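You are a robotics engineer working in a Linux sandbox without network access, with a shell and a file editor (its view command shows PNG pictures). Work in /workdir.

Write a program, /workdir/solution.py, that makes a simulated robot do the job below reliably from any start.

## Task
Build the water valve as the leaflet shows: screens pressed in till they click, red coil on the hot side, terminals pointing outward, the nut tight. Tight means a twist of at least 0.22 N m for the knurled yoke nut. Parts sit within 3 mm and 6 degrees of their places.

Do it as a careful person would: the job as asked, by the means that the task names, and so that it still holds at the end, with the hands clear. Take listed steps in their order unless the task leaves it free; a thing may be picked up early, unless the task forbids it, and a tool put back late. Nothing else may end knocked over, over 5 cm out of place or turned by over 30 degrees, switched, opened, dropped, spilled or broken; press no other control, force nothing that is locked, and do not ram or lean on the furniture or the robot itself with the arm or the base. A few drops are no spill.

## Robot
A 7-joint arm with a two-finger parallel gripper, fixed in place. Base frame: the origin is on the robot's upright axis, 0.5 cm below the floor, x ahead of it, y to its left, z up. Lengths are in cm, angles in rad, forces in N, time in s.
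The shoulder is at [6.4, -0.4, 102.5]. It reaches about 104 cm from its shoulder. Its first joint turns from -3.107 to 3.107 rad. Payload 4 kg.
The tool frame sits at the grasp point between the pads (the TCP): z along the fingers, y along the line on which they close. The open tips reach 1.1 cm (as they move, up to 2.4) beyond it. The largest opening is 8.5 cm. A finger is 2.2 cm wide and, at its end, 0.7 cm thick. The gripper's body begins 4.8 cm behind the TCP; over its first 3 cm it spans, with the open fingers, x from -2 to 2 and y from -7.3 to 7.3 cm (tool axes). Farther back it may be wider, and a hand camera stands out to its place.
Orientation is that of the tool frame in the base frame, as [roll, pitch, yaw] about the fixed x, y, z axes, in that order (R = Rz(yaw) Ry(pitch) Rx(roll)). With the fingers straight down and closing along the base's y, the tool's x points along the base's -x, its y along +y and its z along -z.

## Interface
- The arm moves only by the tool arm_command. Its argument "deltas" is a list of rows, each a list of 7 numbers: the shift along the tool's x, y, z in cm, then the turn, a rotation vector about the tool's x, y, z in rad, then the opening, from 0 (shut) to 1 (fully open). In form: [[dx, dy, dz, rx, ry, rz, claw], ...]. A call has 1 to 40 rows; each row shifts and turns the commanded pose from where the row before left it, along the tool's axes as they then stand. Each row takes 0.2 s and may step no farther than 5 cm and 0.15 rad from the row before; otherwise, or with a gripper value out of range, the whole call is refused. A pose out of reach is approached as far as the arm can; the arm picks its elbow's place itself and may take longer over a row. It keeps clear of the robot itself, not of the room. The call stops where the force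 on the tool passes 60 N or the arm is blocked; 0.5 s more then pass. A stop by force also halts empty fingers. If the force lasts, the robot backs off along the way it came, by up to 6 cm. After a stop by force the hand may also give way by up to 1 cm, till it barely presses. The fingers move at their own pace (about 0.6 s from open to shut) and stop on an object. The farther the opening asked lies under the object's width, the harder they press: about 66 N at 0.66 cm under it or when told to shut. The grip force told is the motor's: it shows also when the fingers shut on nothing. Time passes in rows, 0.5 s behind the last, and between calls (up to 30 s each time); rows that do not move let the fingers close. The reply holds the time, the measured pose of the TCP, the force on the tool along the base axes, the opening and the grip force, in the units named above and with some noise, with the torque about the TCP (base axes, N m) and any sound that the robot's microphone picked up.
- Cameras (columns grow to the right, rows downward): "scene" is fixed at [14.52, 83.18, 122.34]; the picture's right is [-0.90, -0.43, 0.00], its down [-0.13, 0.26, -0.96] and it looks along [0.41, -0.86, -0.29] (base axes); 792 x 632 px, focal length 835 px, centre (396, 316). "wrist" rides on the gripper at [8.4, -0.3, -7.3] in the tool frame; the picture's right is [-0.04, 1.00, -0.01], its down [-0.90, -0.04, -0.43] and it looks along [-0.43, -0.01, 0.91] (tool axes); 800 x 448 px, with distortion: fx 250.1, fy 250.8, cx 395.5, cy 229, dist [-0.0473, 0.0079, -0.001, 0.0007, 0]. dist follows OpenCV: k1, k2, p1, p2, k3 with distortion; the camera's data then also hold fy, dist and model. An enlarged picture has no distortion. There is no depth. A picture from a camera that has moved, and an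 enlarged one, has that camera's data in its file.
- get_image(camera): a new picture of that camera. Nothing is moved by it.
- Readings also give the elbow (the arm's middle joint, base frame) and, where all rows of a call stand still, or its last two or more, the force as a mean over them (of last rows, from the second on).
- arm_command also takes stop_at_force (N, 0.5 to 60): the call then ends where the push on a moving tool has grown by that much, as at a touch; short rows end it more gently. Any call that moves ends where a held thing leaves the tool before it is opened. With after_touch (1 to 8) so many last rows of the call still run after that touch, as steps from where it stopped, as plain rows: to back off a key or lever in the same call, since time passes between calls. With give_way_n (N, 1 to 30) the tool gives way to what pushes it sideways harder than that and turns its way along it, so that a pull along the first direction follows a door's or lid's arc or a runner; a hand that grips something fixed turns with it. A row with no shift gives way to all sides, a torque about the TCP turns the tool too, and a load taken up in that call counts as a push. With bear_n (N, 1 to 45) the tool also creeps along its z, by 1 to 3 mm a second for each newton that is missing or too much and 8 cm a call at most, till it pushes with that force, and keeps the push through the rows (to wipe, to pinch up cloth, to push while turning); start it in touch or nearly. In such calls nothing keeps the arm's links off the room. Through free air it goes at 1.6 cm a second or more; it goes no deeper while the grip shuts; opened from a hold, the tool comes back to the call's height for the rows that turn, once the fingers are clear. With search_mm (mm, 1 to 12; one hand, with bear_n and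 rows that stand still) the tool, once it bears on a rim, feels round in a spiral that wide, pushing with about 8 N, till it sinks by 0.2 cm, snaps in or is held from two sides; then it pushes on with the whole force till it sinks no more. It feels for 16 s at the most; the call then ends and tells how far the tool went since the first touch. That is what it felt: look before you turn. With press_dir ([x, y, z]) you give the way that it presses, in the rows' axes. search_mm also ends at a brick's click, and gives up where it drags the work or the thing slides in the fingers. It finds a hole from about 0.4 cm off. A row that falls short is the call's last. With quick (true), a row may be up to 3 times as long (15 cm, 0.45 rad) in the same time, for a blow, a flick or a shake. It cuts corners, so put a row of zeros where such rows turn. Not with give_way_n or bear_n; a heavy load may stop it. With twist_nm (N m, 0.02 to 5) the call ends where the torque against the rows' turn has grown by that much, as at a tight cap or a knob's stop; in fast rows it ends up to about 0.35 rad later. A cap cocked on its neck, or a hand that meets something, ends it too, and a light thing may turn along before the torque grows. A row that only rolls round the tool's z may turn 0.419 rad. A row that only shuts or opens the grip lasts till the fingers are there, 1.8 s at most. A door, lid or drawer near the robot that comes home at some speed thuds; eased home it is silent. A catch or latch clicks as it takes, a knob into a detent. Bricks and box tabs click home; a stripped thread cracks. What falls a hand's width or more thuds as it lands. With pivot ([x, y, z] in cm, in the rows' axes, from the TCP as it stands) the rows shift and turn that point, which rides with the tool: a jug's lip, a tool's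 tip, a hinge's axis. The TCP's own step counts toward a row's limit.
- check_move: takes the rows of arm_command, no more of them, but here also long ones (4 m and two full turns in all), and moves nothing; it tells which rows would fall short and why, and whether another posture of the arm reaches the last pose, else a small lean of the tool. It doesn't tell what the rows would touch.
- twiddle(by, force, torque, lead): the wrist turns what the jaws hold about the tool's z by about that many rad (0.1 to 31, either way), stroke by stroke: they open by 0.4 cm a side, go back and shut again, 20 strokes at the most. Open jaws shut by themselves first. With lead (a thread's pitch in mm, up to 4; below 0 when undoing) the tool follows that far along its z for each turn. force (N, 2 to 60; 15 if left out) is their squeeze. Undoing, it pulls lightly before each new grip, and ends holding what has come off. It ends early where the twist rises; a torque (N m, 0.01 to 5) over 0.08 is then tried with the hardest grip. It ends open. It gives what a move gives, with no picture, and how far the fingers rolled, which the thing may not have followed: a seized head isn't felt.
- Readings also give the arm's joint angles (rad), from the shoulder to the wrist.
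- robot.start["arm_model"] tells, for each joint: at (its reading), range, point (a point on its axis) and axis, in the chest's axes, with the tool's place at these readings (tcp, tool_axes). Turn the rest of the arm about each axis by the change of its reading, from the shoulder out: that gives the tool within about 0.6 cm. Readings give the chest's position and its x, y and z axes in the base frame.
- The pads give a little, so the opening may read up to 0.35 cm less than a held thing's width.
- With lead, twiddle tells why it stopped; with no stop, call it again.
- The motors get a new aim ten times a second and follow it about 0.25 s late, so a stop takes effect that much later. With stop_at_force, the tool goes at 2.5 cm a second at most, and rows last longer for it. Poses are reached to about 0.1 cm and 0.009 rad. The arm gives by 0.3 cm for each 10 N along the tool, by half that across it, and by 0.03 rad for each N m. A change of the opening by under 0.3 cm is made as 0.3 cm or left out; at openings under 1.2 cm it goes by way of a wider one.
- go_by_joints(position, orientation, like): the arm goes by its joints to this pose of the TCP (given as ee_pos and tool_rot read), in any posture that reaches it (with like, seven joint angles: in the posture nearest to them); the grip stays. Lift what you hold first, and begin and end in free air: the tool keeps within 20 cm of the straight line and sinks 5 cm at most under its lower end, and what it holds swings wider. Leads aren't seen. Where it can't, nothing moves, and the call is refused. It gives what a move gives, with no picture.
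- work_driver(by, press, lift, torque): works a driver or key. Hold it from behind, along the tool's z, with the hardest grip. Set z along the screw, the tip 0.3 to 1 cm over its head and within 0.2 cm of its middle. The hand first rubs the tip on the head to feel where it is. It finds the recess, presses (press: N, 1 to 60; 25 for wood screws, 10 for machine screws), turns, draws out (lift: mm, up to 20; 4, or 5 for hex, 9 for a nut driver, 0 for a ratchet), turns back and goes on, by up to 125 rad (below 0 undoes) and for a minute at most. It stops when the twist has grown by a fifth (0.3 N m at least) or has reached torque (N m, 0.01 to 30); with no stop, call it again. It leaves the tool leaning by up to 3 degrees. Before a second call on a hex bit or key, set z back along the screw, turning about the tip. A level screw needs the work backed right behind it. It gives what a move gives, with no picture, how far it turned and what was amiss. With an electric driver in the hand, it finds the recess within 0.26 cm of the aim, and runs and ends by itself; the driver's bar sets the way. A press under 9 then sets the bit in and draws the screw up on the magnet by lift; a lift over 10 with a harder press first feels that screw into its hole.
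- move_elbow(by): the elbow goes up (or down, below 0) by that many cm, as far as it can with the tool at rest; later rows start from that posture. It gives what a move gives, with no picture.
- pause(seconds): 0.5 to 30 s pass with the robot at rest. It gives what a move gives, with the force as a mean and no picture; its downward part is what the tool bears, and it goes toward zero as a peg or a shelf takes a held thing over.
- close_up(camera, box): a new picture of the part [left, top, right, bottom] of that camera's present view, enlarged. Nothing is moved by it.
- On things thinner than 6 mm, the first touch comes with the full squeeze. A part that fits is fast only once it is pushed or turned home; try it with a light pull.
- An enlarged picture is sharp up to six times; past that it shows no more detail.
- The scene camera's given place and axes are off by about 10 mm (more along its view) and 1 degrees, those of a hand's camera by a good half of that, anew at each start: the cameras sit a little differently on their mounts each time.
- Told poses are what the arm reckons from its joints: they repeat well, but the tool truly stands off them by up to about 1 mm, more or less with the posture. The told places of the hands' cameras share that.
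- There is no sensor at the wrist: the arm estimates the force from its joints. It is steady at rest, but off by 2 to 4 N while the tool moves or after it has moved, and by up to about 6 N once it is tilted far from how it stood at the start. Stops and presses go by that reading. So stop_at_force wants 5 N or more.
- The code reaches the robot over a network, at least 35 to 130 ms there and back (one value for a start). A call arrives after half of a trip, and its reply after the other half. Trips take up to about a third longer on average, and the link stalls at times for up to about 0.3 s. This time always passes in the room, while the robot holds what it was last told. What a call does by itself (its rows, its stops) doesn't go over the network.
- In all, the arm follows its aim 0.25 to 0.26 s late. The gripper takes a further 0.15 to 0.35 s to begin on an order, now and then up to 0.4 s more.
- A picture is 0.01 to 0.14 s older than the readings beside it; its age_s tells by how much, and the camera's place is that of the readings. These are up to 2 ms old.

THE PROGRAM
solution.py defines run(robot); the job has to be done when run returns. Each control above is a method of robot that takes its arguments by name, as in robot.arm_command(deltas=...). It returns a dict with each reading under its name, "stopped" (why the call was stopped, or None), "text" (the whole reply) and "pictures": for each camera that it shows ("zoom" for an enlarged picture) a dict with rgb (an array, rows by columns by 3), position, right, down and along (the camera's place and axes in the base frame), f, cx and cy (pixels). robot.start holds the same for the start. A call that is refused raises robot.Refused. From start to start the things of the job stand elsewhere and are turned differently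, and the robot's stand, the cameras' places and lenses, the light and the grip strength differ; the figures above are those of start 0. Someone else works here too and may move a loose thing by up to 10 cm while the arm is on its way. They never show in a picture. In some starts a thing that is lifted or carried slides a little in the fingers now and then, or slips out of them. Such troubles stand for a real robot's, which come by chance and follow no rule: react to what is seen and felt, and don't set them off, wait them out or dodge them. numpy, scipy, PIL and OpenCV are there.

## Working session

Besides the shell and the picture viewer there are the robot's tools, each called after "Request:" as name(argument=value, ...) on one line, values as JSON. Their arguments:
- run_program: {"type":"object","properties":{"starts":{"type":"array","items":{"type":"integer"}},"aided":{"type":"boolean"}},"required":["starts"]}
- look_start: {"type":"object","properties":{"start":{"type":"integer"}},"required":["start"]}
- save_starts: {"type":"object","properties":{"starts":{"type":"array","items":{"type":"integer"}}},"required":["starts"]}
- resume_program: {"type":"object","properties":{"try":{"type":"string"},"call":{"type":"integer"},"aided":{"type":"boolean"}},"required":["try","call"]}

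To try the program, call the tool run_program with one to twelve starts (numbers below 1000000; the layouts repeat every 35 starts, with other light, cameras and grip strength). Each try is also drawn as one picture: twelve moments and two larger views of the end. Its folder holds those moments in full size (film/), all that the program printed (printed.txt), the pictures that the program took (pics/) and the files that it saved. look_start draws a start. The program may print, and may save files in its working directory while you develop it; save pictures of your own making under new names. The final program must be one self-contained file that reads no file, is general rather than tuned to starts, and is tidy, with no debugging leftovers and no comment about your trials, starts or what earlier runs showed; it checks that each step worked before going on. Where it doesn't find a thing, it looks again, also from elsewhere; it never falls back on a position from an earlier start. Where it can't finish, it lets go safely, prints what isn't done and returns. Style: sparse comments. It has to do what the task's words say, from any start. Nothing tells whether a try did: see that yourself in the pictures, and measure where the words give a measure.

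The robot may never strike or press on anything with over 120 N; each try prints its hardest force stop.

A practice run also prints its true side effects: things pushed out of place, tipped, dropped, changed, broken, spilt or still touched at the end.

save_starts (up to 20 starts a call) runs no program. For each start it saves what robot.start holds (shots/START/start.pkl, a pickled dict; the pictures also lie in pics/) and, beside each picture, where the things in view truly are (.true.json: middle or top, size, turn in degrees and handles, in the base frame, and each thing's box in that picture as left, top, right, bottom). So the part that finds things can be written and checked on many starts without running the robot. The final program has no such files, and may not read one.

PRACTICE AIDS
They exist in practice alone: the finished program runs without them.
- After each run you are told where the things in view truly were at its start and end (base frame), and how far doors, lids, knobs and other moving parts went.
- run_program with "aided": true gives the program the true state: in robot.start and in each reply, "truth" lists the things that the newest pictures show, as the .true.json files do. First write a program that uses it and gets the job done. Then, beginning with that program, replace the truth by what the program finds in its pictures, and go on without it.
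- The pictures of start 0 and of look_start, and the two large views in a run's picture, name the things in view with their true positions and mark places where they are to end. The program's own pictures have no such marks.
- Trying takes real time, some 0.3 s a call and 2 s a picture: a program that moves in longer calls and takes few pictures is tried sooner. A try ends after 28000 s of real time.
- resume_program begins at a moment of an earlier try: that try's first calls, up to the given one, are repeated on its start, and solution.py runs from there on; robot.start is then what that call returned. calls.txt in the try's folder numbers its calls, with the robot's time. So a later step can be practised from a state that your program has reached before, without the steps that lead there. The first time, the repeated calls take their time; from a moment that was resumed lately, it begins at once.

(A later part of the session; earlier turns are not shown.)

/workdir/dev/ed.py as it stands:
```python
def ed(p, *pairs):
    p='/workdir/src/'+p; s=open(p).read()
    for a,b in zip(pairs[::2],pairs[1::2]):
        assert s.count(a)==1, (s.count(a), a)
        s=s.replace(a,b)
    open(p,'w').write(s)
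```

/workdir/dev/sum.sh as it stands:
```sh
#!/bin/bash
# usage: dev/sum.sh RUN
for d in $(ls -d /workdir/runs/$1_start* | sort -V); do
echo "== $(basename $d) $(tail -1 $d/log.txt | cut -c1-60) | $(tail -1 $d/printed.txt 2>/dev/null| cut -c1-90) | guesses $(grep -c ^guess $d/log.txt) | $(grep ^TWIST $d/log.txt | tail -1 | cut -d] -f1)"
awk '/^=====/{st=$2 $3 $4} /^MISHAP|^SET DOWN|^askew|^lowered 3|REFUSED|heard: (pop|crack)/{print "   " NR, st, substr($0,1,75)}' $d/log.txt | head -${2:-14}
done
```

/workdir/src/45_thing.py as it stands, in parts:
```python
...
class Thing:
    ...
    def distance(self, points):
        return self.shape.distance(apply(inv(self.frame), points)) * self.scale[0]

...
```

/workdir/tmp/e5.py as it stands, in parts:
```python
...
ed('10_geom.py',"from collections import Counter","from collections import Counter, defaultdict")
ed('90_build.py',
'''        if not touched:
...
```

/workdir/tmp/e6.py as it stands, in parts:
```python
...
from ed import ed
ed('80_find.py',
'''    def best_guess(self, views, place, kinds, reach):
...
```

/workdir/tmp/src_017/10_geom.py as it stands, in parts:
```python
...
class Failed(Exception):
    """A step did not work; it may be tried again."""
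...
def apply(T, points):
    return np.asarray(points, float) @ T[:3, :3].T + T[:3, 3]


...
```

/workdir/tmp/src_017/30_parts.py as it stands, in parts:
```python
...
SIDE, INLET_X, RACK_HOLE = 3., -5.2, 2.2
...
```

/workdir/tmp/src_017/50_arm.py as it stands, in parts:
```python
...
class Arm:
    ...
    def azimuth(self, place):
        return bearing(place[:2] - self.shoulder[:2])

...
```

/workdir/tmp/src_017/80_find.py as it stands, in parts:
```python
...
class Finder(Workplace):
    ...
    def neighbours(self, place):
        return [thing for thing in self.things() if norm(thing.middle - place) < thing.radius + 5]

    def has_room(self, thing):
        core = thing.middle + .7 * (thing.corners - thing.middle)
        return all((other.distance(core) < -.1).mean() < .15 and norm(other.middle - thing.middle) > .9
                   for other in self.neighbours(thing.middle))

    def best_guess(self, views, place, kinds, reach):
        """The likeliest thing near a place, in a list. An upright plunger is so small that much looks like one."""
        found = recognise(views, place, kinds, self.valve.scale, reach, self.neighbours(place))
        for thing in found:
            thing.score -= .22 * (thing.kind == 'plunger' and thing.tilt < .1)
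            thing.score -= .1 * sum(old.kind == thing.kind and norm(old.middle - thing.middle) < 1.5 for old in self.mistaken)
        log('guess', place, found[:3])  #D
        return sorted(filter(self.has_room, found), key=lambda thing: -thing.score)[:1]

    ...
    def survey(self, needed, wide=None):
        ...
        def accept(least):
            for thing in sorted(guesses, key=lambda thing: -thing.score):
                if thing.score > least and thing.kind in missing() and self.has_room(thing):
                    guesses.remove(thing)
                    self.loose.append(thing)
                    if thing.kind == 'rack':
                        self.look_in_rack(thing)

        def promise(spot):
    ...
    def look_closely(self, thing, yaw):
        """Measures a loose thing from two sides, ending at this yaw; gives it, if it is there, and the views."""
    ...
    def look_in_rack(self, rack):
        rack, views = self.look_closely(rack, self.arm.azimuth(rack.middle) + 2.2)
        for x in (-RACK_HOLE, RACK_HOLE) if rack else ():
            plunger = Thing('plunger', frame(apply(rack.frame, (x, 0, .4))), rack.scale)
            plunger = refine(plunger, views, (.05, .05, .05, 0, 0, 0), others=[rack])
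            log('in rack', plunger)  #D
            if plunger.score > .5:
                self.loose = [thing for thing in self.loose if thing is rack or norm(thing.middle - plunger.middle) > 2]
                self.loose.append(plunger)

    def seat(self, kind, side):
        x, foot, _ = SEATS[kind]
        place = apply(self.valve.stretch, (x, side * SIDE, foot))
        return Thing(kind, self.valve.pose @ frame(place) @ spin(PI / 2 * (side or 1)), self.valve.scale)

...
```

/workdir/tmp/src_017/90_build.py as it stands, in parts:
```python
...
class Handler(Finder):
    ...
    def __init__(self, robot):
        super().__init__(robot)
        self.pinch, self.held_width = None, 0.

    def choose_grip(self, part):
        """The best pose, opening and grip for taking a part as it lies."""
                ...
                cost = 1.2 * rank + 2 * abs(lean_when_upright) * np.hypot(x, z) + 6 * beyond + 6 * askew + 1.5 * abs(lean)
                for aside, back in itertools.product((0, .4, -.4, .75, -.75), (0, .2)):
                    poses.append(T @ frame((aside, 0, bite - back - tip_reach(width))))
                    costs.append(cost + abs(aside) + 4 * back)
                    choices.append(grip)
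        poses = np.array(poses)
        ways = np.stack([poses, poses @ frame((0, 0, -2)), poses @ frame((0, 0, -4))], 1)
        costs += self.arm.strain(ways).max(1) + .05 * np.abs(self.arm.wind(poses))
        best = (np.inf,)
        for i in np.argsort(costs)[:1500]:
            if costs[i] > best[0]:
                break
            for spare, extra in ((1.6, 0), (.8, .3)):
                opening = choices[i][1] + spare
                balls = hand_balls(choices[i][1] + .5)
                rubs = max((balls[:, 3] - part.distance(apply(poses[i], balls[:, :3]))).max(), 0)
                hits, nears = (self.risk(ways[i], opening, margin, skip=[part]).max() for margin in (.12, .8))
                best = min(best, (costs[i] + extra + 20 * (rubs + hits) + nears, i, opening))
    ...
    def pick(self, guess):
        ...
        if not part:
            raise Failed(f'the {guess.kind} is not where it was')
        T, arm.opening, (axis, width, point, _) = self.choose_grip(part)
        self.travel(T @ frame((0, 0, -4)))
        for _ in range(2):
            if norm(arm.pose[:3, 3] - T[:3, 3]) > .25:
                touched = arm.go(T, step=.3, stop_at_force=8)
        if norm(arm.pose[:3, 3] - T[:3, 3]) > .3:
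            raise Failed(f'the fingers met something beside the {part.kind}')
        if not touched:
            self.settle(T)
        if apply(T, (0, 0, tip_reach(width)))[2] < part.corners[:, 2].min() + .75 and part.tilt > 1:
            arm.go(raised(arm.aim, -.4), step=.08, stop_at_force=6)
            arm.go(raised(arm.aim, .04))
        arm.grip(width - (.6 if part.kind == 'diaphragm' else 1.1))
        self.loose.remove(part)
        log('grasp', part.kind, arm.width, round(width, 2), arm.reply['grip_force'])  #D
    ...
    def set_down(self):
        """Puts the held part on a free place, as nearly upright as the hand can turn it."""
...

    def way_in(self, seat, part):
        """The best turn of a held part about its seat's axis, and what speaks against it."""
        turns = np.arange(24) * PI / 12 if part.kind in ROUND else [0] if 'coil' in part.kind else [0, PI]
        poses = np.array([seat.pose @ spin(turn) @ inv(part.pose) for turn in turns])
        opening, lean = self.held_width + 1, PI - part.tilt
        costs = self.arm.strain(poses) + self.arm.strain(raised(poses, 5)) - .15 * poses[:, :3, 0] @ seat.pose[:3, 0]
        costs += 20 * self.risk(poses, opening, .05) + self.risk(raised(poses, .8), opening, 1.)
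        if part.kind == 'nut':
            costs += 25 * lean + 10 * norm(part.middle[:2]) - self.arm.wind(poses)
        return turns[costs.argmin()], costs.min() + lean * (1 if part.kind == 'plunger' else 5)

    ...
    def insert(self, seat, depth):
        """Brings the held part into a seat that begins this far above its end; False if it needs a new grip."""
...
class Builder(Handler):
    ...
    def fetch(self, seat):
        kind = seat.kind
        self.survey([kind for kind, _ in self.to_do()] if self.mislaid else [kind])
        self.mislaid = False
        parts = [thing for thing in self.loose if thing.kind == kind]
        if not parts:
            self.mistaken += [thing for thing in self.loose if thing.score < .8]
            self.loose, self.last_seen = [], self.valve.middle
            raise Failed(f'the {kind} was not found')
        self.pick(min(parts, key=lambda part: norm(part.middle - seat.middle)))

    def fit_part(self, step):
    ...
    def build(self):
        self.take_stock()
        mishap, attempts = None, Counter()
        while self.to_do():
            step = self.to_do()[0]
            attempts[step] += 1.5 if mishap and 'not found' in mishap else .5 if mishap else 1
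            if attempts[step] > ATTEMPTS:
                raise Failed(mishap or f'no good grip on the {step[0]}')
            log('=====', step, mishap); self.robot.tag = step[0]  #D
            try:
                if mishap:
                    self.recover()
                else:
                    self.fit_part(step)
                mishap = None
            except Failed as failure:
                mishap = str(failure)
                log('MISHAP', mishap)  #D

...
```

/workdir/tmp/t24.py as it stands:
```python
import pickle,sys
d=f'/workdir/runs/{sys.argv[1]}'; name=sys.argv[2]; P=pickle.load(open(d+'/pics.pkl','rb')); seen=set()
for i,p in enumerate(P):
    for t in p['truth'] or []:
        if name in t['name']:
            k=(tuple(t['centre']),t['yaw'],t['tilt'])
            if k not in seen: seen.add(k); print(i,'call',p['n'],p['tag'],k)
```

```bash
cd /workdir && python3 - <<'E'
import sys; sys.path.insert(0,'dev')
from ed import ed
ed('80_find.py',
'''        core = thing.middle + .7 * (thing.corners - thing.middle)
        return all((other.distance(core) < -.1).mean() < .15 and norm(other.middle - thing.middle) > .9
                   for other in self.neighbours(thing.middle))
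''','''        core = thing.middle + .7 * (thing.corners - thing.middle)
        return core[:, 2].min() > self.table.z - .2 and all(
            (other.distance(core) < -.1).mean() < .15 and norm(other.middle - thing.middle) > .9
            for other in self.neighbours(thing.middle))
''',
"thing.score -= .22 * (thing.kind == 'plunger' and thing.tilt < .1)","thing.score -= .22 / len(views) ** 2 * (thing.kind == 'plunger' and thing.tilt < .1)",
"                        self.look_in_rack(thing)\n","                        guesses.extend(self.look_in_rack(thing))\n",
'''        rack, views = self.look_closely(rack, self.arm.azimuth(rack.middle) + 2.2)
        for x in (-RACK_HOLE, RACK_HOLE) if rack else ():
''','''        """Notes the plungers in the rack's holes, and gives guesses for any on its top."""
        rack, views = self.look_closely(rack, self.arm.azimuth(rack.middle) + 2.2)
        if not rack:
            return []
        for x in (-RACK_HOLE, RACK_HOLE):
''',
'''                self.loose.append(plunger)
''','''                self.loose.append(plunger)
        return [thing for x in (-2.7, 0, 2.7) for thing in self.best_guess(views, apply(rack.frame, (x, 0, 1.4)), ['plunger'], 1.7)]
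''')
ed('90_build.py',
"        self.pinch, self.held_width = None, 0.\n","        self.pinch, self.held_width = None, 0.\n        self.blocked = []\n",
'''        best = (np.inf,)
''','''        costs += sum(4 * (norm((poses - T) * (1, 1, 1, .2), axis=(1, 2)) < .5) for T in self.blocked)
        best = (np.inf,)
''',
'''            raise Failed(f'the fingers met something beside''','''            self.blocked.append(T)
            raise Failed(f'the fingers met something beside''',
'''    def way_in(self, seat, part):
''','''    def make_room(self, part):
        """If the fingers could not get at a part, puts the part that crowds it aside."""
        crowd = [thing for thing in self.loose if thing is not part and thing.kind not in ('rack', 'plunger')
                 and thing.distance(part.corners).min() < 2]
        if crowd and self.blocked and norm(self.blocked[-1][:3, 3] - part.middle) < part.radius + 2.5:
            self.blocked.pop()
            self.pick(crowd[0])
            self.set_down()

    def way_in(self, seat, part):
''',
'''        self.pick(min(parts, key=lambda part: norm(part.middle - seat.middle)))
''','''        part = min(parts, key=lambda part: norm(part.middle - seat.middle))
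        self.make_room(part)
        self.pick(part)
''',
'''        mishap, attempts = None, Counter()
''','''        mishap, trouble, attempts = None, {}, Counter()
''',
"raise Failed(mishap or f'no good grip on the {step[0]}')","raise Failed(trouble.get(step, f'no good grip on the {step[0]}'))",
"                mishap = str(failure)\n","                mishap = trouble[step] = str(failure)\n")
E
dev/build.sh log fault main; cat src/10_geom.py; grep -h "^grip" runs/01[45]_start*/log.txt | awk '{for(i=1;i<=NF;i++) if($i=="cost") print $(i+1)-$(i+2), $2,$3}' | sort -rn | head -12
```

```text
"""Builds the water valve: screens, diaphragms, plungers, guides, coils, yoke, nut. Lengths in cm."""
import itertools
from collections import Counter, defaultdict
from contextlib import suppress
from functools import cached_property, lru_cache

import cv2
import numpy as np
from numpy.linalg import inv, norm
from scipy import ndimage
from scipy.spatial.transform import Rotation

PI = np.pi
UP = np.array([0., 0., 1.])


class Failed(Exception):
    """A step did not work; it may be tried again."""


# ---------------------------------------------------------------- frames

def frame(shift=(0, 0, 0), turn=(0, 0, 0)):
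    T = np.eye(4)
    T[:3, :3] = cv2.Rodrigues(np.array(turn, float))[0]
    T[:3, 3] = shift
    return T


def spin(yaw):
    return frame(turn=(0, 0, yaw))


def pitch(angle):
    return frame(turn=(0, angle, 0))


def raised(T, height):
    return frame((0, 0, height)) @ T


def apply(T, points):
    return np.asarray(points, float) @ T[:3, :3].T + T[:3, 3]


def rotvec(T):
    return Rotation.from_matrix(T[:3, :3]).as_rotvec()


def wrap(angle):
    return (angle + PI) % (2 * PI) - PI


def bearing(v):
    return np.arctan2(v[1], v[0])


def dot(a, b):
    return (a * b).sum(-1)


def unit(v):
    return v / np.maximum(norm(v, axis=-1, keepdims=True), 1e-9)


def ramp(x, low, high):
    return np.clip((x - low) / (high - low), 0, 1)


def circle(radius, z, x=0., y=0., n=24):
    a = np.arange(n) * 2 * PI / n
    return np.c_[x + radius * np.cos(a), y + radius * np.sin(a), np.full(n, z)]

9.3 red coil0:0.90@[55.3
7.12 plunger90:0.72@[63.2 22.
6.85 plunger90:0.65@[63.2 22.
6.67 red coil0:0.86@[55.2
6.67 red coil0:0.86@[55.2
6.66 red coil0:0.86@[55.2
6.66 red coil0:0.86@[55.2
6.51 red coil0:0.85@[55.1
6.39 red coil0:0.88@[55.2
6.39 red coil0:0.88@[55.2
1.55 screen0:0.87@[78.7 10.8
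1.55 screen0:0.83@[78.7 10.8
```

Request:
run_program(starts=[25,31,35,37,14,19,20,26,27,29], aided=true)

```text
start 25: the program ran to its end; ended at 1278 s after 736 calls; force stops 0; side effects: none; picture: runs/018_start25/film.png
truly, at the start (base frame, cm): diaphragm middle [45.1, 22.0, 79.1], turned -3.0 degrees; plunger middle [67.8, 18.2, 80.1], turned 19.0 degrees; plunger guide middle [44.6, 26.2, 81.1], turned 71.0 degrees; red coil middle [53.4, 12.5, 79.6], turned -50.0 degrees; diaphragm middle [76.9, 23.0, 79.1], turned -18.0 degrees; plunger middle [64.6, 14.4, 80.1], turned -121.0 degrees; plunger guide middle [59.4, 26.8, 81.1], turned -161.0 degrees; blue coil middle [74.4, -9.4, 79.6], turned -50.0 degrees; coil yoke middle [49.8, -15.1, 78.8], turned 60.0 degrees; inlet screen middle [67.0, -15.2, 79.3], turned 173.0 degrees; inlet screen middle [44.7, 9.5, 79.3], turned -100.0 degrees; knurled yoke nut middle [38.4, 19.4, 79.6], turned -25.0 degrees
truly, at the end (base frame, cm): diaphragm middle [64.0, -5.1, 82.2], turned -174.0 degrees; plunger guide middle [63.9, -5.1, 84.5], turned -49.0 degrees; red coil middle [63.9, 2.4, 84.9], turned 90.0 degrees; plunger guide middle [63.9, 1.6, 84.5], turned -101.0 degrees; blue coil middle [63.9, -5.9, 85.0], turned -90.0 degrees; coil yoke middle [63.9, -1.8, 86.9], turned 91.0 degrees; inlet screen middle [58.1, -5.1, 83.8], turned 90.0 degrees; inlet screen middle [58.2, 1.6, 83.8], turned -91.0 degrees; knurled yoke nut middle [63.9, -1.7, 87.8], turned -176.0 degrees; plunger rack middle [66.2, 16.3, 79.0], turned -130.0 degrees

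start 31: the program ran to its end; ended at 1368 s after 764 calls; force stops 0; side effects: none; picture: runs/018_start31/film.png
truly, at the start (base frame, cm): diaphragm middle [72.1, 20.5, 85.0], turned 140.0 degrees; plunger middle [48.5, 20.4, 86.1], turned -104.0 degrees; plunger guide middle [62.8, 29.8, 87.1], turned 55.0 degrees; red coil middle [48.0, 4.5, 85.5], turned -172.0 degrees; diaphragm middle [62.7, 16.2, 85.0], turned -10.0 degrees; plunger middle [49.3, 15.6, 86.1], turned -168.0 degrees; plunger guide middle [46.2, -2.0, 87.1], turned 36.0 degrees; blue coil middle [51.3, 37.8, 85.5], turned -89.0 degrees; coil yoke middle [51.6, -10.9, 84.7], turned 178.0 degrees; inlet screen middle [37.3, -7.7, 85.2], turned 123.0 degrees; inlet screen middle [52.4, -20.5, 85.2], turned 59.0 degrees; knurled yoke nut middle [40.8, 10.5, 85.5], turned 88.0 degrees; lid middle [61.9, -32.9, 101.5], turned -157.0 degrees; penetrating oil can middle [61.9, -32.9, 93.3], turned -157.0 degrees
truly, at the end (base frame, cm): diaphragm middle [52.1, 16.2, 85.3], turned 29.0 degrees; plunger middle [48.5, 20.4, 86.1], turned -104.0 degrees; plunger guide middle [62.8, 29.8, 87.1], turned 55.0 degrees; red coil middle [48.0, 4.5, 85.5], turned -172.0 degrees; diaphragm middle [63.8, 3.2, 88.3], turned 87.0 degrees; plunger middle [49.2, 15.6, 86.1], turned -168.0 degrees; plunger guide middle [46.2, -2.0, 87.1], turned 36.0 degrees; blue coil middle [51.3, 37.8, 85.5], turned -89.0 degrees; coil yoke middle [51.6, -10.9, 84.7], turned 178.0 degrees; inlet screen middle [58.1, 3.8, 90.0], turned -97.0 degrees; inlet screen middle [57.3, -2.8, 90.0], turned -97.0 degrees; knurled yoke nut middle [40.8, 10.5, 85.5], turned 88.0 degrees; plunger rack middle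 [48.9, 18.0, 84.9], turned -82.0 degrees
Stopped: the diaphragm was not found. Not done: diaphragm, plunger, plunger, guide, guide, red coil, blue coil, yoke, nut

start 35: the program ran to its end; ended at 1557 s after 821 calls; force stops 0; side effects: none; picture: runs/018_start35/film.png
truly, at the start (base frame, cm): diaphragm middle [54.8, 17.2, 83.9], turned -107.0 degrees; plunger middle [65.3, 16.4, 84.8], turned -107.0 degrees; plunger guide middle [47.4, 0.9, 85.8], turned 127.0 degrees; red coil middle [45.2, 21.0, 84.3], turned 14.0 degrees; diaphragm middle [73.8, 27.0, 83.9], turned 17.0 degrees; plunger middle [67.4, 12.3, 84.8], turned -13.0 degrees; plunger guide middle [52.9, 38.5, 85.8], turned -124.0 degrees; blue coil middle [45.6, 34.3, 84.3], turned -75.0 degrees; coil yoke middle [57.7, -17.6, 83.6], turned 168.0 degrees; inlet screen middle [57.3, -27.1, 84.1], turned -111.0 degrees; inlet screen middle [48.2, -25.2, 84.1], turned 40.0 degrees; knurled yoke nut middle [48.1, 13.3, 84.3], turned -58.0 degrees; plunger rack middle [66.3, 14.4, 83.8], turned -63.0 degrees
truly, at the end (base frame, cm): plunger guide middle [63.7, 3.0, 89.0], turned -24.0 degrees; red coil middle [63.8, 3.7, 89.4], turned 84.0 degrees; plunger guide middle [63.1, -3.3, 89.0], turned 99.0 degrees; blue coil middle [63.0, -4.1, 89.4], turned -96.0 degrees; coil yoke middle [63.4, -0.1, 91.2], turned 84.0 degrees; inlet screen middle [57.6, -2.7, 88.4], turned 84.0 degrees; inlet screen middle [58.3, 3.5, 88.4], turned 84.0 degrees; knurled yoke nut middle [63.4, -0.1, 92.1], turned 154.0 degrees; plunger rack middle [66.3, 14.4, 83.8], turned -63.0 degrees

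start 37: the program ran to its end; ended at 1192 s after 582 calls; force stops 0; side effects: none; picture: runs/018_start37/film.png
truly, at the start (base frame, cm): diaphragm middle [61.4, 33.2, 76.1], turned -78.0 degrees; plunger middle [52.8, 36.0, 77.1], turned -71.0 degrees; plunger guide middle [66.6, 29.2, 78.1], turned -145.0 degrees; red coil middle [50.3, 11.4, 76.6], turned 146.0 degrees; diaphragm middle [55.2, 54.9, 76.1], turned 171.0 degrees; plunger middle [51.9, 32.1, 77.1], turned -5.0 degrees; plunger guide middle [55.0, 25.0, 78.1], turned -108.0 degrees; blue coil middle [71.7, 0.2, 76.6], turned 61.0 degrees; coil yoke middle [59.2, 3.5, 75.9], turned -68.0 degrees; inlet screen middle [71.9, 31.8, 76.3], turned -160.0 degrees; inlet screen middle [56.6, 13.0, 76.3], turned 117.0 degrees; knurled yoke nut middle [47.0, 19.1, 76.6], turned -110.0 degrees; plunger rack middle [52.4, 34.1, 76.0], turned -103.0 degrees
truly, at the end (base frame, cm): plunger guide middle [67.7, 17.2, 81.3], turned -85.0 degrees; red coil middle [67.7, 18.0, 81.8], turned 90.0 degrees; plunger guide middle [67.7, 11.8, 81.3], turned 131.0 degrees; blue coil middle [67.6, 11.2, 81.8], turned -90.0 degrees; coil yoke middle [67.6, 14.5, 83.6], turned 90.0 degrees; inlet screen middle [63.0, 17.2, 80.7], turned -90.0 degrees; inlet screen middle [62.9, 11.8, 80.7], turned 90.0 degrees; knurled yoke nut middle [67.7, 14.5, 84.6], turned 63.0 degrees

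start 14: the program ran to its end; ended at 1790 s after 1041 calls; force stops 0; side effects: none; picture: runs/018_start14/film.png
truly, at the start (base frame, cm): diaphragm middle [33.8, 12.0, 75.8], turned -30.0 degrees; plunger middle [42.7, 12.7, 76.9], turned 75.0 degrees; plunger guide middle [46.7, 23.0, 77.9], turned 131.0 degrees; red coil middle [69.0, 8.0, 76.3], turned 151.0 degrees; diaphragm middle [43.5, 35.9, 75.8], turned -38.0 degrees; plunger middle [44.3, 8.7, 76.9], turned -73.0 degrees; plunger guide middle [46.6, -11.8, 77.9], turned 4.0 degrees; blue coil middle [40.8, 3.7, 76.3], turned 100.0 degrees; coil yoke middle [37.7, -6.4, 75.5], turned 164.0 degrees; inlet screen middle [61.3, 18.2, 76.0], turned -125.0 degrees; inlet screen middle [69.2, -4.1, 76.0], turned -52.0 degrees; knurled yoke nut middle [45.5, -23.7, 76.3], turned -43.0 degrees; lid middle [44.6, -45.6, 87.7], turned 27.0 degrees; stain powder tub middle [44.6, -45.6, 81.3], turned 27.0 degrees; wood stain tin middle [66.6, -42.0, 81.0], turned -9.0 degrees
truly, at the end (base frame, cm): plunger guide middle [58.9, -3.9, 81.5], turned -6.0 degrees; red coil middle [59.2, 2.9, 82.0], turned 87.0 degrees; plunger guide middle [59.2, 2.1, 81.5], turned 142.0 degrees; blue coil middle [58.9, -4.5, 82.0], turned -93.0 degrees; coil yoke middle [59.1, -0.9, 84.1], turned -92.0 degrees; inlet screen middle [53.9, -3.6, 80.8], turned 87.0 degrees; inlet screen middle [54.2, 2.3, 80.8], turned -93.0 degrees; knurled yoke nut middle [59.1, -0.9, 85.1], turned 39.0 degrees; plunger rack middle [43.5, 10.7, 75.6], turned -69.0 degrees

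start 19: the program ran to its end; ended at 1511 s after 770 calls; force stops 0; side effects: none; picture: runs/018_start19/film.png
truly, at the start (base frame, cm): diaphragm middle [59.9, 3.2, 72.6], turned -61.0 degrees; plunger middle [49.5, 37.4, 73.5], turned -57.0 degrees; plunger guide middle [52.8, 20.6, 74.4], turned -38.0 degrees; red coil middle [72.9, -12.9, 73.0], turned -164.0 degrees; diaphragm middle [63.5, 28.8, 72.6], turned -135.0 degrees; plunger middle [51.1, 33.0, 73.5], turned -122.0 degrees; plunger guide middle [63.8, 35.3, 74.4], turned -48.0 degrees; blue coil middle [74.0, 43.7, 73.0], turned 126.0 degrees; coil yoke middle [42.9, 19.7, 72.3], turned 173.0 degrees; inlet screen middle [47.7, 3.7, 72.7], turned -84.0 degrees; inlet screen middle [49.3, 26.0, 72.7], turned 109.0 degrees; knurled yoke nut middle [74.0, 22.6, 73.0], turned -175.0 degrees
truly, at the end (base frame, cm): plunger guide middle [65.0, 20.0, 77.6], turned 98.0 degrees; red coil middle [65.0, 20.8, 78.0], turned 91.0 degrees; plunger guide middle [65.1, 13.5, 77.6], turned 161.0 degrees; blue coil middle [65.2, 12.7, 78.0], turned -88.0 degrees; coil yoke middle [65.0, 16.8, 79.8], turned -89.0 degrees; inlet screen middle [59.5, 13.5, 77.0], turned -89.0 degrees; inlet screen middle [59.4, 19.9, 77.0], turned 91.0 degrees; knurled yoke nut middle [65.0, 16.8, 80.7], turned 172.0 degrees; plunger rack middle [50.3, 35.2, 72.4], turned -70.0 degrees

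start 20: the program ran to its end; ended at 1233 s after 659 calls; force stops 0; side effects: none; picture: runs/018_start20/film.png
truly, at the start (base frame, cm): diaphragm middle [67.4, 23.9, 68.3], turned -108.0 degrees; plunger middle [52.8, 27.2, 69.2], turned -147.0 degrees; plunger guide middle [49.3, 7.3, 70.1], turned -147.0 degrees; red coil middle [62.3, 39.3, 68.7], turned -2.0 degrees; diaphragm middle [41.3, 30.9, 68.3], turned 47.0 degrees; plunger middle [52.9, 22.8, 69.2], turned -53.0 degrees; plunger guide middle [56.8, -12.6, 70.1], turned 175.0 degrees; blue coil middle [45.4, -0.5, 68.7], turned -100.0 degrees; coil yoke middle [45.7, 17.9, 68.0], turned -164.0 degrees; inlet screen middle [64.5, 17.8, 68.4], turned -120.0 degrees; inlet screen middle [45.2, -16.0, 68.4], turned -129.0 degrees; knurled yoke nut middle [42.9, -31.2, 68.7], turned 28.0 degrees; spray bottle middle [61.9, -34.0, 80.4], turned 74.0 degrees
truly, at the end (base frame, cm): plunger guide middle [63.3, 0.4, 73.3], turned 61.0 degrees; red coil middle [63.6, 7.2, 73.7], turned 88.0 degrees; plunger guide middle [63.5, 6.5, 73.3], turned -82.0 degrees; blue coil middle [63.3, -0.4, 73.7], turned -92.0 degrees; coil yoke middle [63.4, 3.4, 75.5], turned -92.0 degrees; inlet screen middle [58.3, 6.6, 72.7], turned -92.0 degrees; inlet screen middle [58.1, 0.6, 72.7], turned 88.0 degrees; knurled yoke nut middle [63.4, 3.4, 76.4], turned -72.0 degrees; valve leaflet middle [81.0, 1.2, 79.7], turned -95.0 degrees; plunger rack middle [52.9, 25.0, 68.1], turned -89.0 degrees

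start 26: the program ran to its end; ended at 1424 s after 735 calls; force stops 0; side effects: none; picture: runs/018_start26/film.png
truly, at the start (base frame, cm): diaphragm middle [70.3, 8.9, 70.3], turned 175.0 degrees; plunger middle [52.6, 21.3, 71.3], turned 167.0 degrees; plunger guide middle [38.6, 24.4, 72.3], turned 113.0 degrees; red coil middle [41.6, 32.8, 70.8], turned 60.0 degrees; diaphragm middle [48.9, 35.1, 70.3], turned -144.0 degrees; plunger middle [49.5, 18.2, 71.3], turned 82.0 degrees; plunger guide middle [46.6, 0.5, 72.3], turned 107.0 degrees; blue coil middle [38.0, -8.0, 70.8], turned -102.0 degrees; coil yoke middle [42.5, 7.7, 70.1], turned -36.0 degrees; inlet screen middle [58.0, 32.6, 70.5], turned -39.0 degrees; inlet screen middle [40.9, -27.0, 70.5], turned 68.0 degrees; knurled yoke nut middle [52.2, -11.8, 70.8], turned 28.0 degrees; wood stain tin middle [58.9, -26.2, 75.1], turned 177.0 degrees
truly, at the end (base frame, cm): plunger guide middle [59.2, -2.5, 75.6], turned -11.0 degrees; red coil middle [59.6, 4.2, 76.0], turned 87.0 degrees; plunger guide middle [59.6, 3.5, 75.6], turned -165.0 degrees; blue coil middle [59.2, -3.2, 76.0], turned -93.0 degrees; coil yoke middle [59.4, 0.5, 77.8], turned 87.0 degrees; inlet screen middle [54.5, 3.8, 74.9], turned 87.0 degrees; inlet screen middle [54.1, -2.2, 74.9], turned 86.0 degrees; knurled yoke nut middle [59.5, 0.5, 78.8], turned 34.0 degrees; plunger rack middle [51.1, 19.7, 70.2], turned -136.0 degrees; wood stain tin middle [58.9, -26.2, 75.1], turned 177.0 degrees

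start 27: the program ran to its end; ended at 1276 s after 701 calls; force stops 0; side effects: none; picture: runs/018_start27/film.png
truly, at the start (base frame, cm): diaphragm middle [40.4, 42.8, 80.7], turned -176.0 degrees; plunger middle [52.0, 32.6, 81.7], turned -119.0 degrees; plunger guide middle [36.2, 32.4, 82.6], turned 171.0 degrees; red coil middle [53.5, 38.1, 81.2], turned -65.0 degrees; diaphragm middle [36.6, 4.9, 80.7], turned 135.0 degrees; plunger middle [50.8, 28.1, 81.7], turned 94.0 degrees; plunger guide middle [55.7, 22.1, 82.6], turned -165.0 degrees; blue coil middle [39.6, 12.8, 81.2], turned -166.0 degrees; coil yoke middle [41.6, 20.6, 80.4], turned -136.0 degrees; inlet screen middle [63.6, -0.7, 80.9], turned -104.0 degrees; inlet screen middle [47.3, 12.7, 80.9], turned 160.0 degrees; knurled yoke nut middle [68.5, 23.6, 81.1], turned 152.0 degrees; oil can middle [55.3, -18.9, 89.6], turned 48.0 degrees
truly, at the end (base frame, cm): plunger guide middle [63.3, 7.7, 85.9], turned 42.0 degrees; red coil middle [62.7, 14.9, 86.3], turned 95.0 degrees; plunger guide middle [62.7, 14.1, 85.9], turned -100.0 degrees; blue coil middle [63.4, 6.9, 86.3], turned -85.0 degrees; coil yoke middle [63.1, 10.9, 88.1], turned -85.0 degrees; inlet screen middle [57.8, 7.2, 85.2], turned 96.0 degrees; inlet screen middle [57.2, 13.5, 85.2], turned -85.0 degrees; knurled yoke nut middle [63.0, 10.9, 89.1], turned 171.0 degrees; oil can middle [55.3, -18.9, 89.6], turned 48.0 degrees; plunger rack middle [51.4, 30.4, 80.6], turned -105.0 degrees

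start 29: the program ran to its end; ended at 1111 s after 553 calls; force stops 0; side effects: none; picture: runs/018_start29/film.png
truly, at the start (base frame, cm): diaphragm middle [89.0, -25.2, 75.5], turned -148.0 degrees; plunger middle [70.8, -32.6, 76.4], turned 6.0 degrees; plunger guide middle [47.4, -22.3, 77.3], turned 152.0 degrees; red coil middle [34.1, -35.1, 76.0], turned 125.0 degrees; diaphragm middle [62.9, -23.1, 75.5], turned -109.0 degrees; plunger middle [66.5, -32.7, 76.4], turned 116.0 degrees; plunger guide middle [40.3, -33.2, 77.3], turned -20.0 degrees; blue coil middle [66.7, -42.1, 76.0], turned -106.0 degrees; coil yoke middle [37.5, -67.0, 75.3], turned -27.0 degrees; inlet screen middle [74.6, -23.6, 75.7], turned 79.0 degrees; inlet screen middle [39.9, -49.9, 75.7], turned -83.0 degrees; knurled yoke nut middle [43.9, -27.1, 75.9], turned -129.0 degrees; plunger rack middle [68.6, -32.6, 75.4], turned -178.0 degrees
truly, at the end (base frame, cm): plunger guide middle [52.5, -42.3, 80.5], turned 43.0 degrees; red coil middle [57.6, -37.9, 80.9], turned 41.0 degrees; plunger guide middle [57.1, -38.4, 80.5], turned 66.0 degrees; blue coil middle [52.0, -42.7, 80.9], turned -139.0 degrees; coil yoke middle [54.8, -40.3, 82.6], turned -139.0 degrees; inlet screen middle [49.2, -38.4, 79.9], turned 40.0 degrees; inlet screen middle [53.7, -34.5, 79.9], turned 40.0 degrees; knurled yoke nut middle [54.8, -40.3, 83.5], turned -35.0 degrees
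```

```bash
cd /workdir; dev/sum.sh 018 40 | grep -v "askew\|slipped out" | cut -c1-130; python3 tmp/t24.py 018_start31 diaphragm
```

```text
== 018_start14 END real 1861 cpu 150 pics 254 MB 338 |  | guesses 25 | TWIST [0.27 0.42 0.22 0.26 0.34 0.41 0.6 
   184 ('screen',-1)None MISHAP INJECTED screen 12 23 [-1.712  8.777 12.909]
   307 ('diaphragm',-1)None MISHAP INJECTED diaphragm 10 27 [-15.85   23.191  12.909]
   357 ('diaphragm',-1)None SET DOWN diaphragm90:0.00@[42. 34. 76.] 7.97 [ 0.317 -0.764 -0.562] [ 0.215
   383 ('diaphragm',-1)None SET DOWN diaphragm34:0.00@[42.  34.  76.4] -0.93 [ 0.499 -0.207 -0.842] [-0
   439 ('plunger',1)None MISHAP INJECTED plunger 3 15 [-15.262   8.802  14.899]
   564 ('guide',1)None MISHAP INJECTED guide 5 14 [-9.678 -6.922 13.609]
   616 ('guide',1)None SET DOWN guide6:0.00@[62.  20.  77.9] -3.35 [ 0.38  -0.916 -0.126] [ 0.048 
   704 ('redcoil',1) MISHAP INJECTED red coil 8 13 [ 5.672  6.342 14.909]
   772 ('redcoil',1) SET DOWN red coil90:0.00@[ 58.  -18.   76.3] 8.07 [-0.075  0.18  -0.981] [-
   796 ('redcoil',1) SET DOWN red coil0:0.00@[52.  22.  76.3] -3.46 [ 0.366 -0.883 -0.296] [ 0.1
   856 ('bluecoil',-1) MISHAP INJECTED blue coil 9 25 [-13.877   1.533  14.909]
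   909 ('bluecoil',-1) SET DOWN blue coil6:0.00@[ 54.  -18.   76.5] -3.53 [-0.602 -0.602 -0.525] [
   954 ('yoke',0)None MISHAP the yoke is not where it was
   1004 ('yoke',0)None SET DOWN yoke90:0.00@[52.  22.  79.1] 7.96 [-0.584  0.584 -0.565] [-0.399  
   1027 ('yoke',0)None SET DOWN yoke6:0.00@[52.  22.  75.9] -4.04 [-0.539  0.539 -0.647] [-0.458  
   1081 ('nut',0)None MISHAP INJECTED nut 10 29 [-10.202 -16.402  13.999]
== 018_start19 END real 1518 cpu 103 pics 200 MB 336 |  | guesses 30 | TWIST [0.31 0.31 0.57
   226 ('diaphragm',1)None MISHAP INJECTED diaphragm 5 13 [-0.981  9.822 12.888]
   284 ('diaphragm',1)None SET DOWN diaphragm34:0.00@[64.  -6.  73.1] -0.68 [ 0.373  0.901 -0.22 ] [0.
   346 ('diaphragm',-1)None MISHAP INJECTED diaphragm 7 17 [ -0.885 -16.694  12.918]
   416 ('diaphragm',-1)None SET DOWN diaphragm17:0.00@[64.  -2.  73.5] -1.43 [-0.     0.912 -0.411] [0.
   565 ('guide',-1)None MISHAP INJECTED guide 9 21 [-0.537 11.244 17.958]
   646 ('redcoil',1) MISHAP INJECTED red coil 8 17 [  5.195 -17.906  13.038]
   731 ('bluecoil',-1) SET DOWN blue coil0:0.00@[60.  -2.  72.9] -3.44 [ 0.273  0.113 -0.955] [0.8
   790 ('yoke',0)None MISHAP INJECTED yoke 9 16 [-11.877   1.773  12.998]
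   845 ('yoke',0)None SET DOWN yoke90:0.00@[58.  -2.  76.4] 8.16 [-0.305  0.737 -0.603] [-0.231  
   867 ('yoke',0)None SET DOWN yoke6:0.00@[58.  -2.  72.7] -4.03 [-0.    0.76 -0.65] [0.   0.65 0
== 018_start20 END real 1291 cpu 103 pics 177 MB 334 |  | guesses 21 | TWIST [0.39 0.45 0.54
   189 ('screen',-1)None MISHAP INJECTED screen 13 22 [-10.82  -10.539  12.955]
   276 ('diaphragm',1)None MISHAP INJECTED diaphragm 6 15 [ 2.291 15.342 12.985]
   423 ('plunger',-1)None MISHAP INJECTED plunger 3 21 [-11.325  23.442  14.915]
   517 ('guide',1)None MISHAP INJECTED guide 5 12 [-9.96   3.285 13.165]
   615 ('guide',-1)None SET DOWN guide0:0.00@[48. 38. 70.] -3.63 [ 0.696 -0.696 -0.176] [ 0.124 -0.
== 018_start25 END real 1390 cpu 104 pics 207 MB 337 |  | guesses 29 | TWIST [0.28 0.34 0.47 0.53
   181 ('screen',-1)None MISHAP INJECTED screen 10 15 [-2.417 -6.996 13.024]
   337 ('plunger',1)None MISHAP INJECTED plunger 4 14 [ 0.496 14.927 12.884]
   534 ('redcoil',1) MISHAP INJECTED red coil 3 21 [-11.224  14.796  12.944]
   615 ('bluecoil',-1) MISHAP INJECTED blue coil 2 8 [10.002 -6.911 10.694]
   726 ('nut',0)None MISHAP INJECTED nut 7 17 [-18.334  14.904  13.424]
== 018_start26 END real 1511 cpu 117 pics 201 MB 338 |  | guesses 56 | TWIST [0.34 0.33 0.31 0.5 
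   251 ('diaphragm',-1)None MISHAP INJECTED diaphragm 13 25 [-6.349 15.423 14.91 ]
   387 ('diaphragm',-1)None lowered 3 [-0.05   0.03   0.299] [ 0.7 -1.5  0.8]
   569 ('bluecoil',-1) MISHAP INJECTED blue coil 5 12 [-16.19   -7.971  13.02 ]
   668 ('bluecoil',-1) SET DOWN blue coil0:0.00@[44.  28.  70.8] -3.66 [-0.764  0.316 -0.562] [-0.
   751 ('nut',0)None MISHAP INJECTED nut 4 25 [ -6.48  -12.594  14.95 ]
   798 ('nut',0)None MISHAP the fingers did not close on the nut
== 018_start27 END real 1341 cpu 104 pics 179 MB 337 |  | guesses 18 | TWIST [0.37 0.36 0.37 0.52
   153 ('screen',1)None MISHAP INJECTED screen 6 19 [-13.433   3.3    12.925]
   236 ('screen',-1)None MISHAP the fingers did not close on the screen
   506 ('redcoil',1) MISHAP INJECTED red coil 13 28 [-4.347 18.512 13.215]
   557 ('redcoil',1) SET DOWN red coil0:0.00@[46.  44.  81.1] -3.93 [ 0.638 -0.638 -0.43 ] [ 0.3
   669 ('nut',0)None MISHAP INJECTED nut 10 18 [ 3.795  6.979 14.695]
   743 ('nut',0)None SET DOWN nut90:0.00@[40.  34.  81.4] 8.36 [-0.765  0.317 -0.561] [-0.518  0
   766 ('nut',0)None SET DOWN nut0:0.00@[40.  34.  81.1] -4.17 [-0.76   0.315 -0.568] [-0.525  0
== 018_start29 END real 1170 cpu 104 pics 145 MB 335 |  | guesses 22 | TWIST [0.45 0.5 
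   186 ('screen',-1)None MISHAP INJECTED screen 6 17 [-0.977 18.714 12.963]
   250 ('screen',-1)None SET DOWN screen17:0.00@[ 64.  -12.   76.2] -1.94 [-0.    -0.936 -0.351] [ 0
   339 ('diaphragm',-1)None SET DOWN diaphragm6:0.00@[ 64.  -14.   75.6] -3.85 [ 0.319 -0.132 -0.939] [
   545 ('bluecoil',-1) MISHAP stopped in row 7: the held thing left the tool; the commanded pose i
   596 ('bluecoil',-1) SET DOWN blue coil0:0.00@[ 62.  -20.   75.9] -3.96 [ 0.076 -0.184 -0.98 ] [
== 018_start31 END real 1330 cpu 326 pics 339 MB 337 | Stopped: the diaphragm was not found. Not done: diaphragm, plunger, plunger
   187 ('screen',-1)None MISHAP the fingers did not close on the screen
   312 ('diaphragm',-1)None MISHAP INJECTED diaphragm 13 23 [ 1.103  6.653 17.92 ]
   441 ('diaphragm',-1)None MISHAP the diaphragm is not where it was
   565 ('diaphragm',-1)None MISHAP the diaphragm is not where it was
   694 ('diaphragm',-1)None MISHAP the diaphragm is not where it was
   813 ('diaphragm',-1)None MISHAP the diaphragm is not where it was
   925 ('diaphragm',-1)None MISHAP the diaphragm was not found
   1071 ('diaphragm',-1)None MISHAP the diaphragm was not found
   1216 ('diaphragm',-1)None MISHAP the diaphragm was not found
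== 018_start35 END real 1583 cpu 191 pics 229 MB 338 |  | guesses 36 | TWIST [0.47 0.39
   346 ('guide',1)None MISHAP INJECTED guide 9 13 [-5.752  1.786 13.565]
   416 ('guide',1)None SET DOWN guide0:0.00@[56.  24.  85.7] -3.84 [ 0.628 -0.628 -0.459] [ 0.325 
   505 ('redcoil',1) MISHAP INJECTED red coil 7 14 [-13.347  13.138  12.975]
   589 ('bluecoil',-1) MISHAP stopped in row 3: the held thing left the tool; the commanded pose i
   672 ('yoke',0)None MISHAP INJECTED yoke 9 15 [-1.932 -8.913 13.065]
   772 ('bluecoil',-1) SET DOWN blue coil90:0.00@[54.  22.  84.5] 8.23 [-0.585  0.585 -0.561] [-0.
   797 ('bluecoil',-1) SET DOWN blue coil0:0.00@[60.  26.  84.3] -4.25 [ 0.489  0.    -0.872] [-0.
   904 ('yoke',0)None SET DOWN yoke90:0.00@[ 48.  -22.   87.7] 8.07 [ 0.639  0.639 -0.427] [0.302
   931 ('yoke',0)None SET DOWN yoke6:0.00@[ 48.  -22.   84.1] -4.13 [ 0.402  0.    -0.916] [-0.91
== 018_start37 END real 1375 cpu 244 pics 152 MB 336 |  | guesses 61 | TWIST [0.32 0.45 0.38
   150 ('screen',1)None MISHAP INJECTED screen 6 23 [-10.096  -0.832  12.992]
   289 ('screen',1)None MISHAP the fingers met something beside the screen
   312 ('screen',1)None SET DOWN nut0:0.00@[52.  -6.  76.6] -3.7 [ 0.     0.857 -0.516] [-0.     0.
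   338 ('screen',1)None SET DOWN screen34:0.00@[ 50.  -16.   77.3] 2.31 [-0.     0.919 -0.394] [0. 
0 call 3  ((72.1, 20.5, 85.0), 140.0, 0)
0 call 3  ((62.7, 16.2, 85.0), -10.0, 0)
82 call 217 diaphragm ((63.9, 3.2, 91.0), 86.0, 1)
83 call 224 diaphragm ((63.8, 3.2, 88.3), 87.0, 0)
86 call 243 diaphragm ((52.1, 16.2, 85.3), 29.0, 79)
```

```bash
cd /workdir && grep "^guess \[5[0-4]\.[0-9]* *1[4-8]\.\|^close diaph" runs/018_start31/log.txt | cut -c1-230 | head -20; sed -n 176,187p runs/018_start31/log.txt | cut -c1-260; python3 tmp/t24.py 018_start31 screen;  sed -n 225,236p runs/018_start27/log.txt | cut -c1-260; python3 tmp/t24.py 018_start27 screen
```

```text
close diaphragm0:0.93@[62.8 16.1 85.1] -> [diaphragm0:0.92@[62.8 16.2 85.1]] diaphragm0:0.92@[62.7 16.2 85.1]
close diaphragm0:0.94@[72.1 20.5 85.1] -> [diaphragm0:0.91@[72.1 20.5 85.1]] diaphragm1:0.90@[72.1 20.5 85.1]
guess [52.   16.   84.13] [diaphragm109:0.59@[51.9 16.4 85.1], diaphragm0:0.48@[51.9 16.2 85.1], diaphragm180:0.47@[52.1 16.3 85.1]]
close diaphragm109:0.59@[52.  16.4 85.1] -> [diaphragm109:0.34@[51.9 16.5 85.1], diaphragm109:0.41@[52.1 15.8 85.2], diaphragm179:0.37@[52.1 16.8 85.2]] diaphragm113:0.43@[52.1 15.8 85.1]
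guess [52.   16.   84.13] [diaphragm109:0.49@[51.9 16.4 85.1], diaphragm0:0.40@[51.9 16.2 85.1], diaphragm180:0.35@[52.3 15.9 85.1]]
close diaphragm0:0.56@[55.3  4.1 85.2] -> [diaphragm0:0.08@[55.1  4.  85.1], diaphragm109:0.25@[54.7  2.4 85.2], diaphragm0:0.21@[57.   2.6 85.1]] diaphragm109:0.28@[54.8  2.5 85.1]
guess [52.   16.   84.13] [diaphragm109:0.49@[52.  16.4 85.1], diaphragm180:0.36@[52.3 15.9 85.1], diaphragm0:0.35@[51.9 16.2 85.1]]
close diaphragm180:0.55@[42.4  9.8 85.1] -> [diaphragm180:0.27@[42.9  9.7 85. ], diaphragm179:0.26@[43.   9.7 85.1], diaphragm0:0.25@[42.3 10.1 85.1]] diaphragm176:0.30@[42.9  9.6 85.1]
guess [52.   16.   84.13] [diaphragm109:0.50@[52.  16.4 85.1], diaphragm0:0.39@[51.9 16.2 85.1], diaphragm180:0.37@[52.3 15.9 85.1]]
close diaphragm109:0.50@[52.  16.4 85.1] -> [diaphragm109:0.33@[51.9 16.4 85.1], diaphragm110:0.42@[52.1 15.8 85.2], diaphragm179:0.41@[52.2 16.6 84.9]] diaphragm114:0.43@[52.1 15.8 85.2]
guess [52.   16.   84.13] [diaphragm109:0.38@[51.9 16.4 85.1], diaphragm0:0.28@[51.9 16.2 85.1], diaphragm180:0.26@[52.2 16.3 85.1]]
guess [52.   16.   84.13] [rack0:0.93@[48.9 18.  84.9], diaphragm109:0.39@[51.9 16.4 85.1], nut0:0.55@[52.4 16.2 85.5]]
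guess [52.   16.   84.13] [rack0:0.83@[48.9 17.9 84.9], diaphragm109:0.39@[51.9 16.4 85.1], nut0:0.53@[52.4 16.2 85.5]]
# 139 arm_com 14  212.5 [52.43, -20.58, 94.25] F [0.3, -0.4, -0.3] Tz 0.14 w 5.48 0.0 q7 0.461 el 138
# 140 PIC 61 close_up screen
# 141 arm_com 21  217.7 [52.45, -20.53, 94.18] F [-0.8, -1.3, -0.3] Tz 0.09 w 5.48 0.1 q7 -1.258 el 137
# 142 PIC 62 close_up screen
close screen0:0.90@[ 52.4 -20.6  85.3] -> [screen0:0.86@[ 52.4 -20.5  85.3]] screen0:0.86@[ 52.4 -20.5  85.3]
grip screen0:0.86@[ 52.4 -20.5  85.3] cost 0.07 0.07 w 0.33416639557929884 z [ 0.  0. -1.] x [0.496 0.868 0.   ]
# 143 arm_com 31  225.0 [52.47, -20.51, 91.79] F [-1.4, 0.7, -1.3] Tz 0.15 w 1.88 0.1 q7 1.461 el 138
# 144 arm_com 15 {'stop_at_force': 8} 228.6 [52.49, -20.48, 87.69] F [-1.1, -0.1, -1.4] Tz 0.09 w 1.88 0.0 q7 1.459 el 136
# 145 arm_com 2 {'stop_at_force': 8} 229.6 [52.33, -20.55, 87.93] F [1.2, -0.8, -1.7] Tz 0.16 w 1.88 0.1 q7 1.468 el 137
# 146 arm_com 2  231.2 [52.34, -20.55, 87.93] F [1.2, -0.7, -1.6] Tz 0.16 w 0.0 38.7 q7 1.468 el 137
grasp screen 0.0 0.33 38.7
MISHAP the fingers did not close on the screen
0 call 3  ((37.3, -7.7, 85.2), 123.0, 0)
0 call 3  ((52.4, -20.5, 85.2), 59.0, 0)
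59 call 125 screen ((58.1, 3.7, 92.8), -97.0, 0)
60 call 138 screen ((58.1, 3.8, 90.0), -97.0, 0)
63 call 151 screen ((54.6, -16.0, 85.2), 58.0, 0)
78 call 190 screen ((57.4, -2.9, 92.9), -96.0, 0)
79 call 205 screen ((57.3, -2.8, 90.0), -97.0, 0)
# 179 PIC 76 close_up screen
close screen0:0.89@[63.5 -0.5 80.9] -> [screen0:0.83@[63.6 -0.6 80.9]] screen0:0.82@[63.6 -0.6 80.9]
grip screen0:0.83@[63.6 -0.6 80.9] cost 0.07 0.07 w 0.32011754089970845 z [ 0.  0. -1.] x [0.191 0.982 0.   ]
# 180 arm_com 3  270.6 [63.58, -0.55, 87.39] F [-0.7, -1.0, 0.0] Tz 0.04 w 1.89 0.0 q7 1.312 el 132
# 181 arm_com 15 {'stop_at_force': 8} 274.2 [63.66, -0.53, 83.25] F [-1.0, -1.9, 1.1] Tz 0.25 w 1.89 0.1 q7 1.306 el 131
# 182 arm_com 2  275.1 [63.6, -0.63, 83.5] F [-1.6, -1.8, 0.8] Tz 0.09 w 1.89 0.0 q7 1.307 el 131
# 183 arm_com 2  276.1 [63.57, -0.47, 83.37] F [-1.9, -2.3, 0.6] Tz 0.03 w 1.89 0.1 q7 1.306 el 131
# 184 arm_com 2  277.1 [63.6, -0.62, 83.47] F [-1.4, -1.6, -0.1] Tz 0.15 w 1.89 0.0 q7 1.307 el 131
# 185 arm_com 2  278.0 [63.6, -0.61, 83.47] F [-1.4, -1.7, -0.1] Tz 0.15 w 1.89 0.1 q7 1.307 el 131
# 186 arm_com 2  279.4 [63.65, -0.53, 83.47] F [-1.2, -1.5, -0.2] Tz 0.09 w 0.0 53.2 q7 1.306 el 131
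grasp screen 0.0 0.32 53.2
MISHAP the fingers did not close on the screen
0 call 3  ((63.6, -0.7, 80.9), -104.0, 0)
0 call 3  ((47.3, 12.7, 80.9), 160.0, 0)
58 call 128 screen ((49.3, 12.9, 80.9), -178.0, 0)
73 call 166 screen ((57.2, 13.6, 87.9), -84.0, 1)
74 call 175 screen ((57.2, 13.5, 85.2), -85.0, 0)
77 call 191 screen ((55.9, -6.5, 80.9), -100.0, 0)
92 call 230 screen ((57.8, 7.3, 88.0), 96.0, 0)
93 call 239 screen ((57.8, 7.2, 85.2), 96.0, 0)
```

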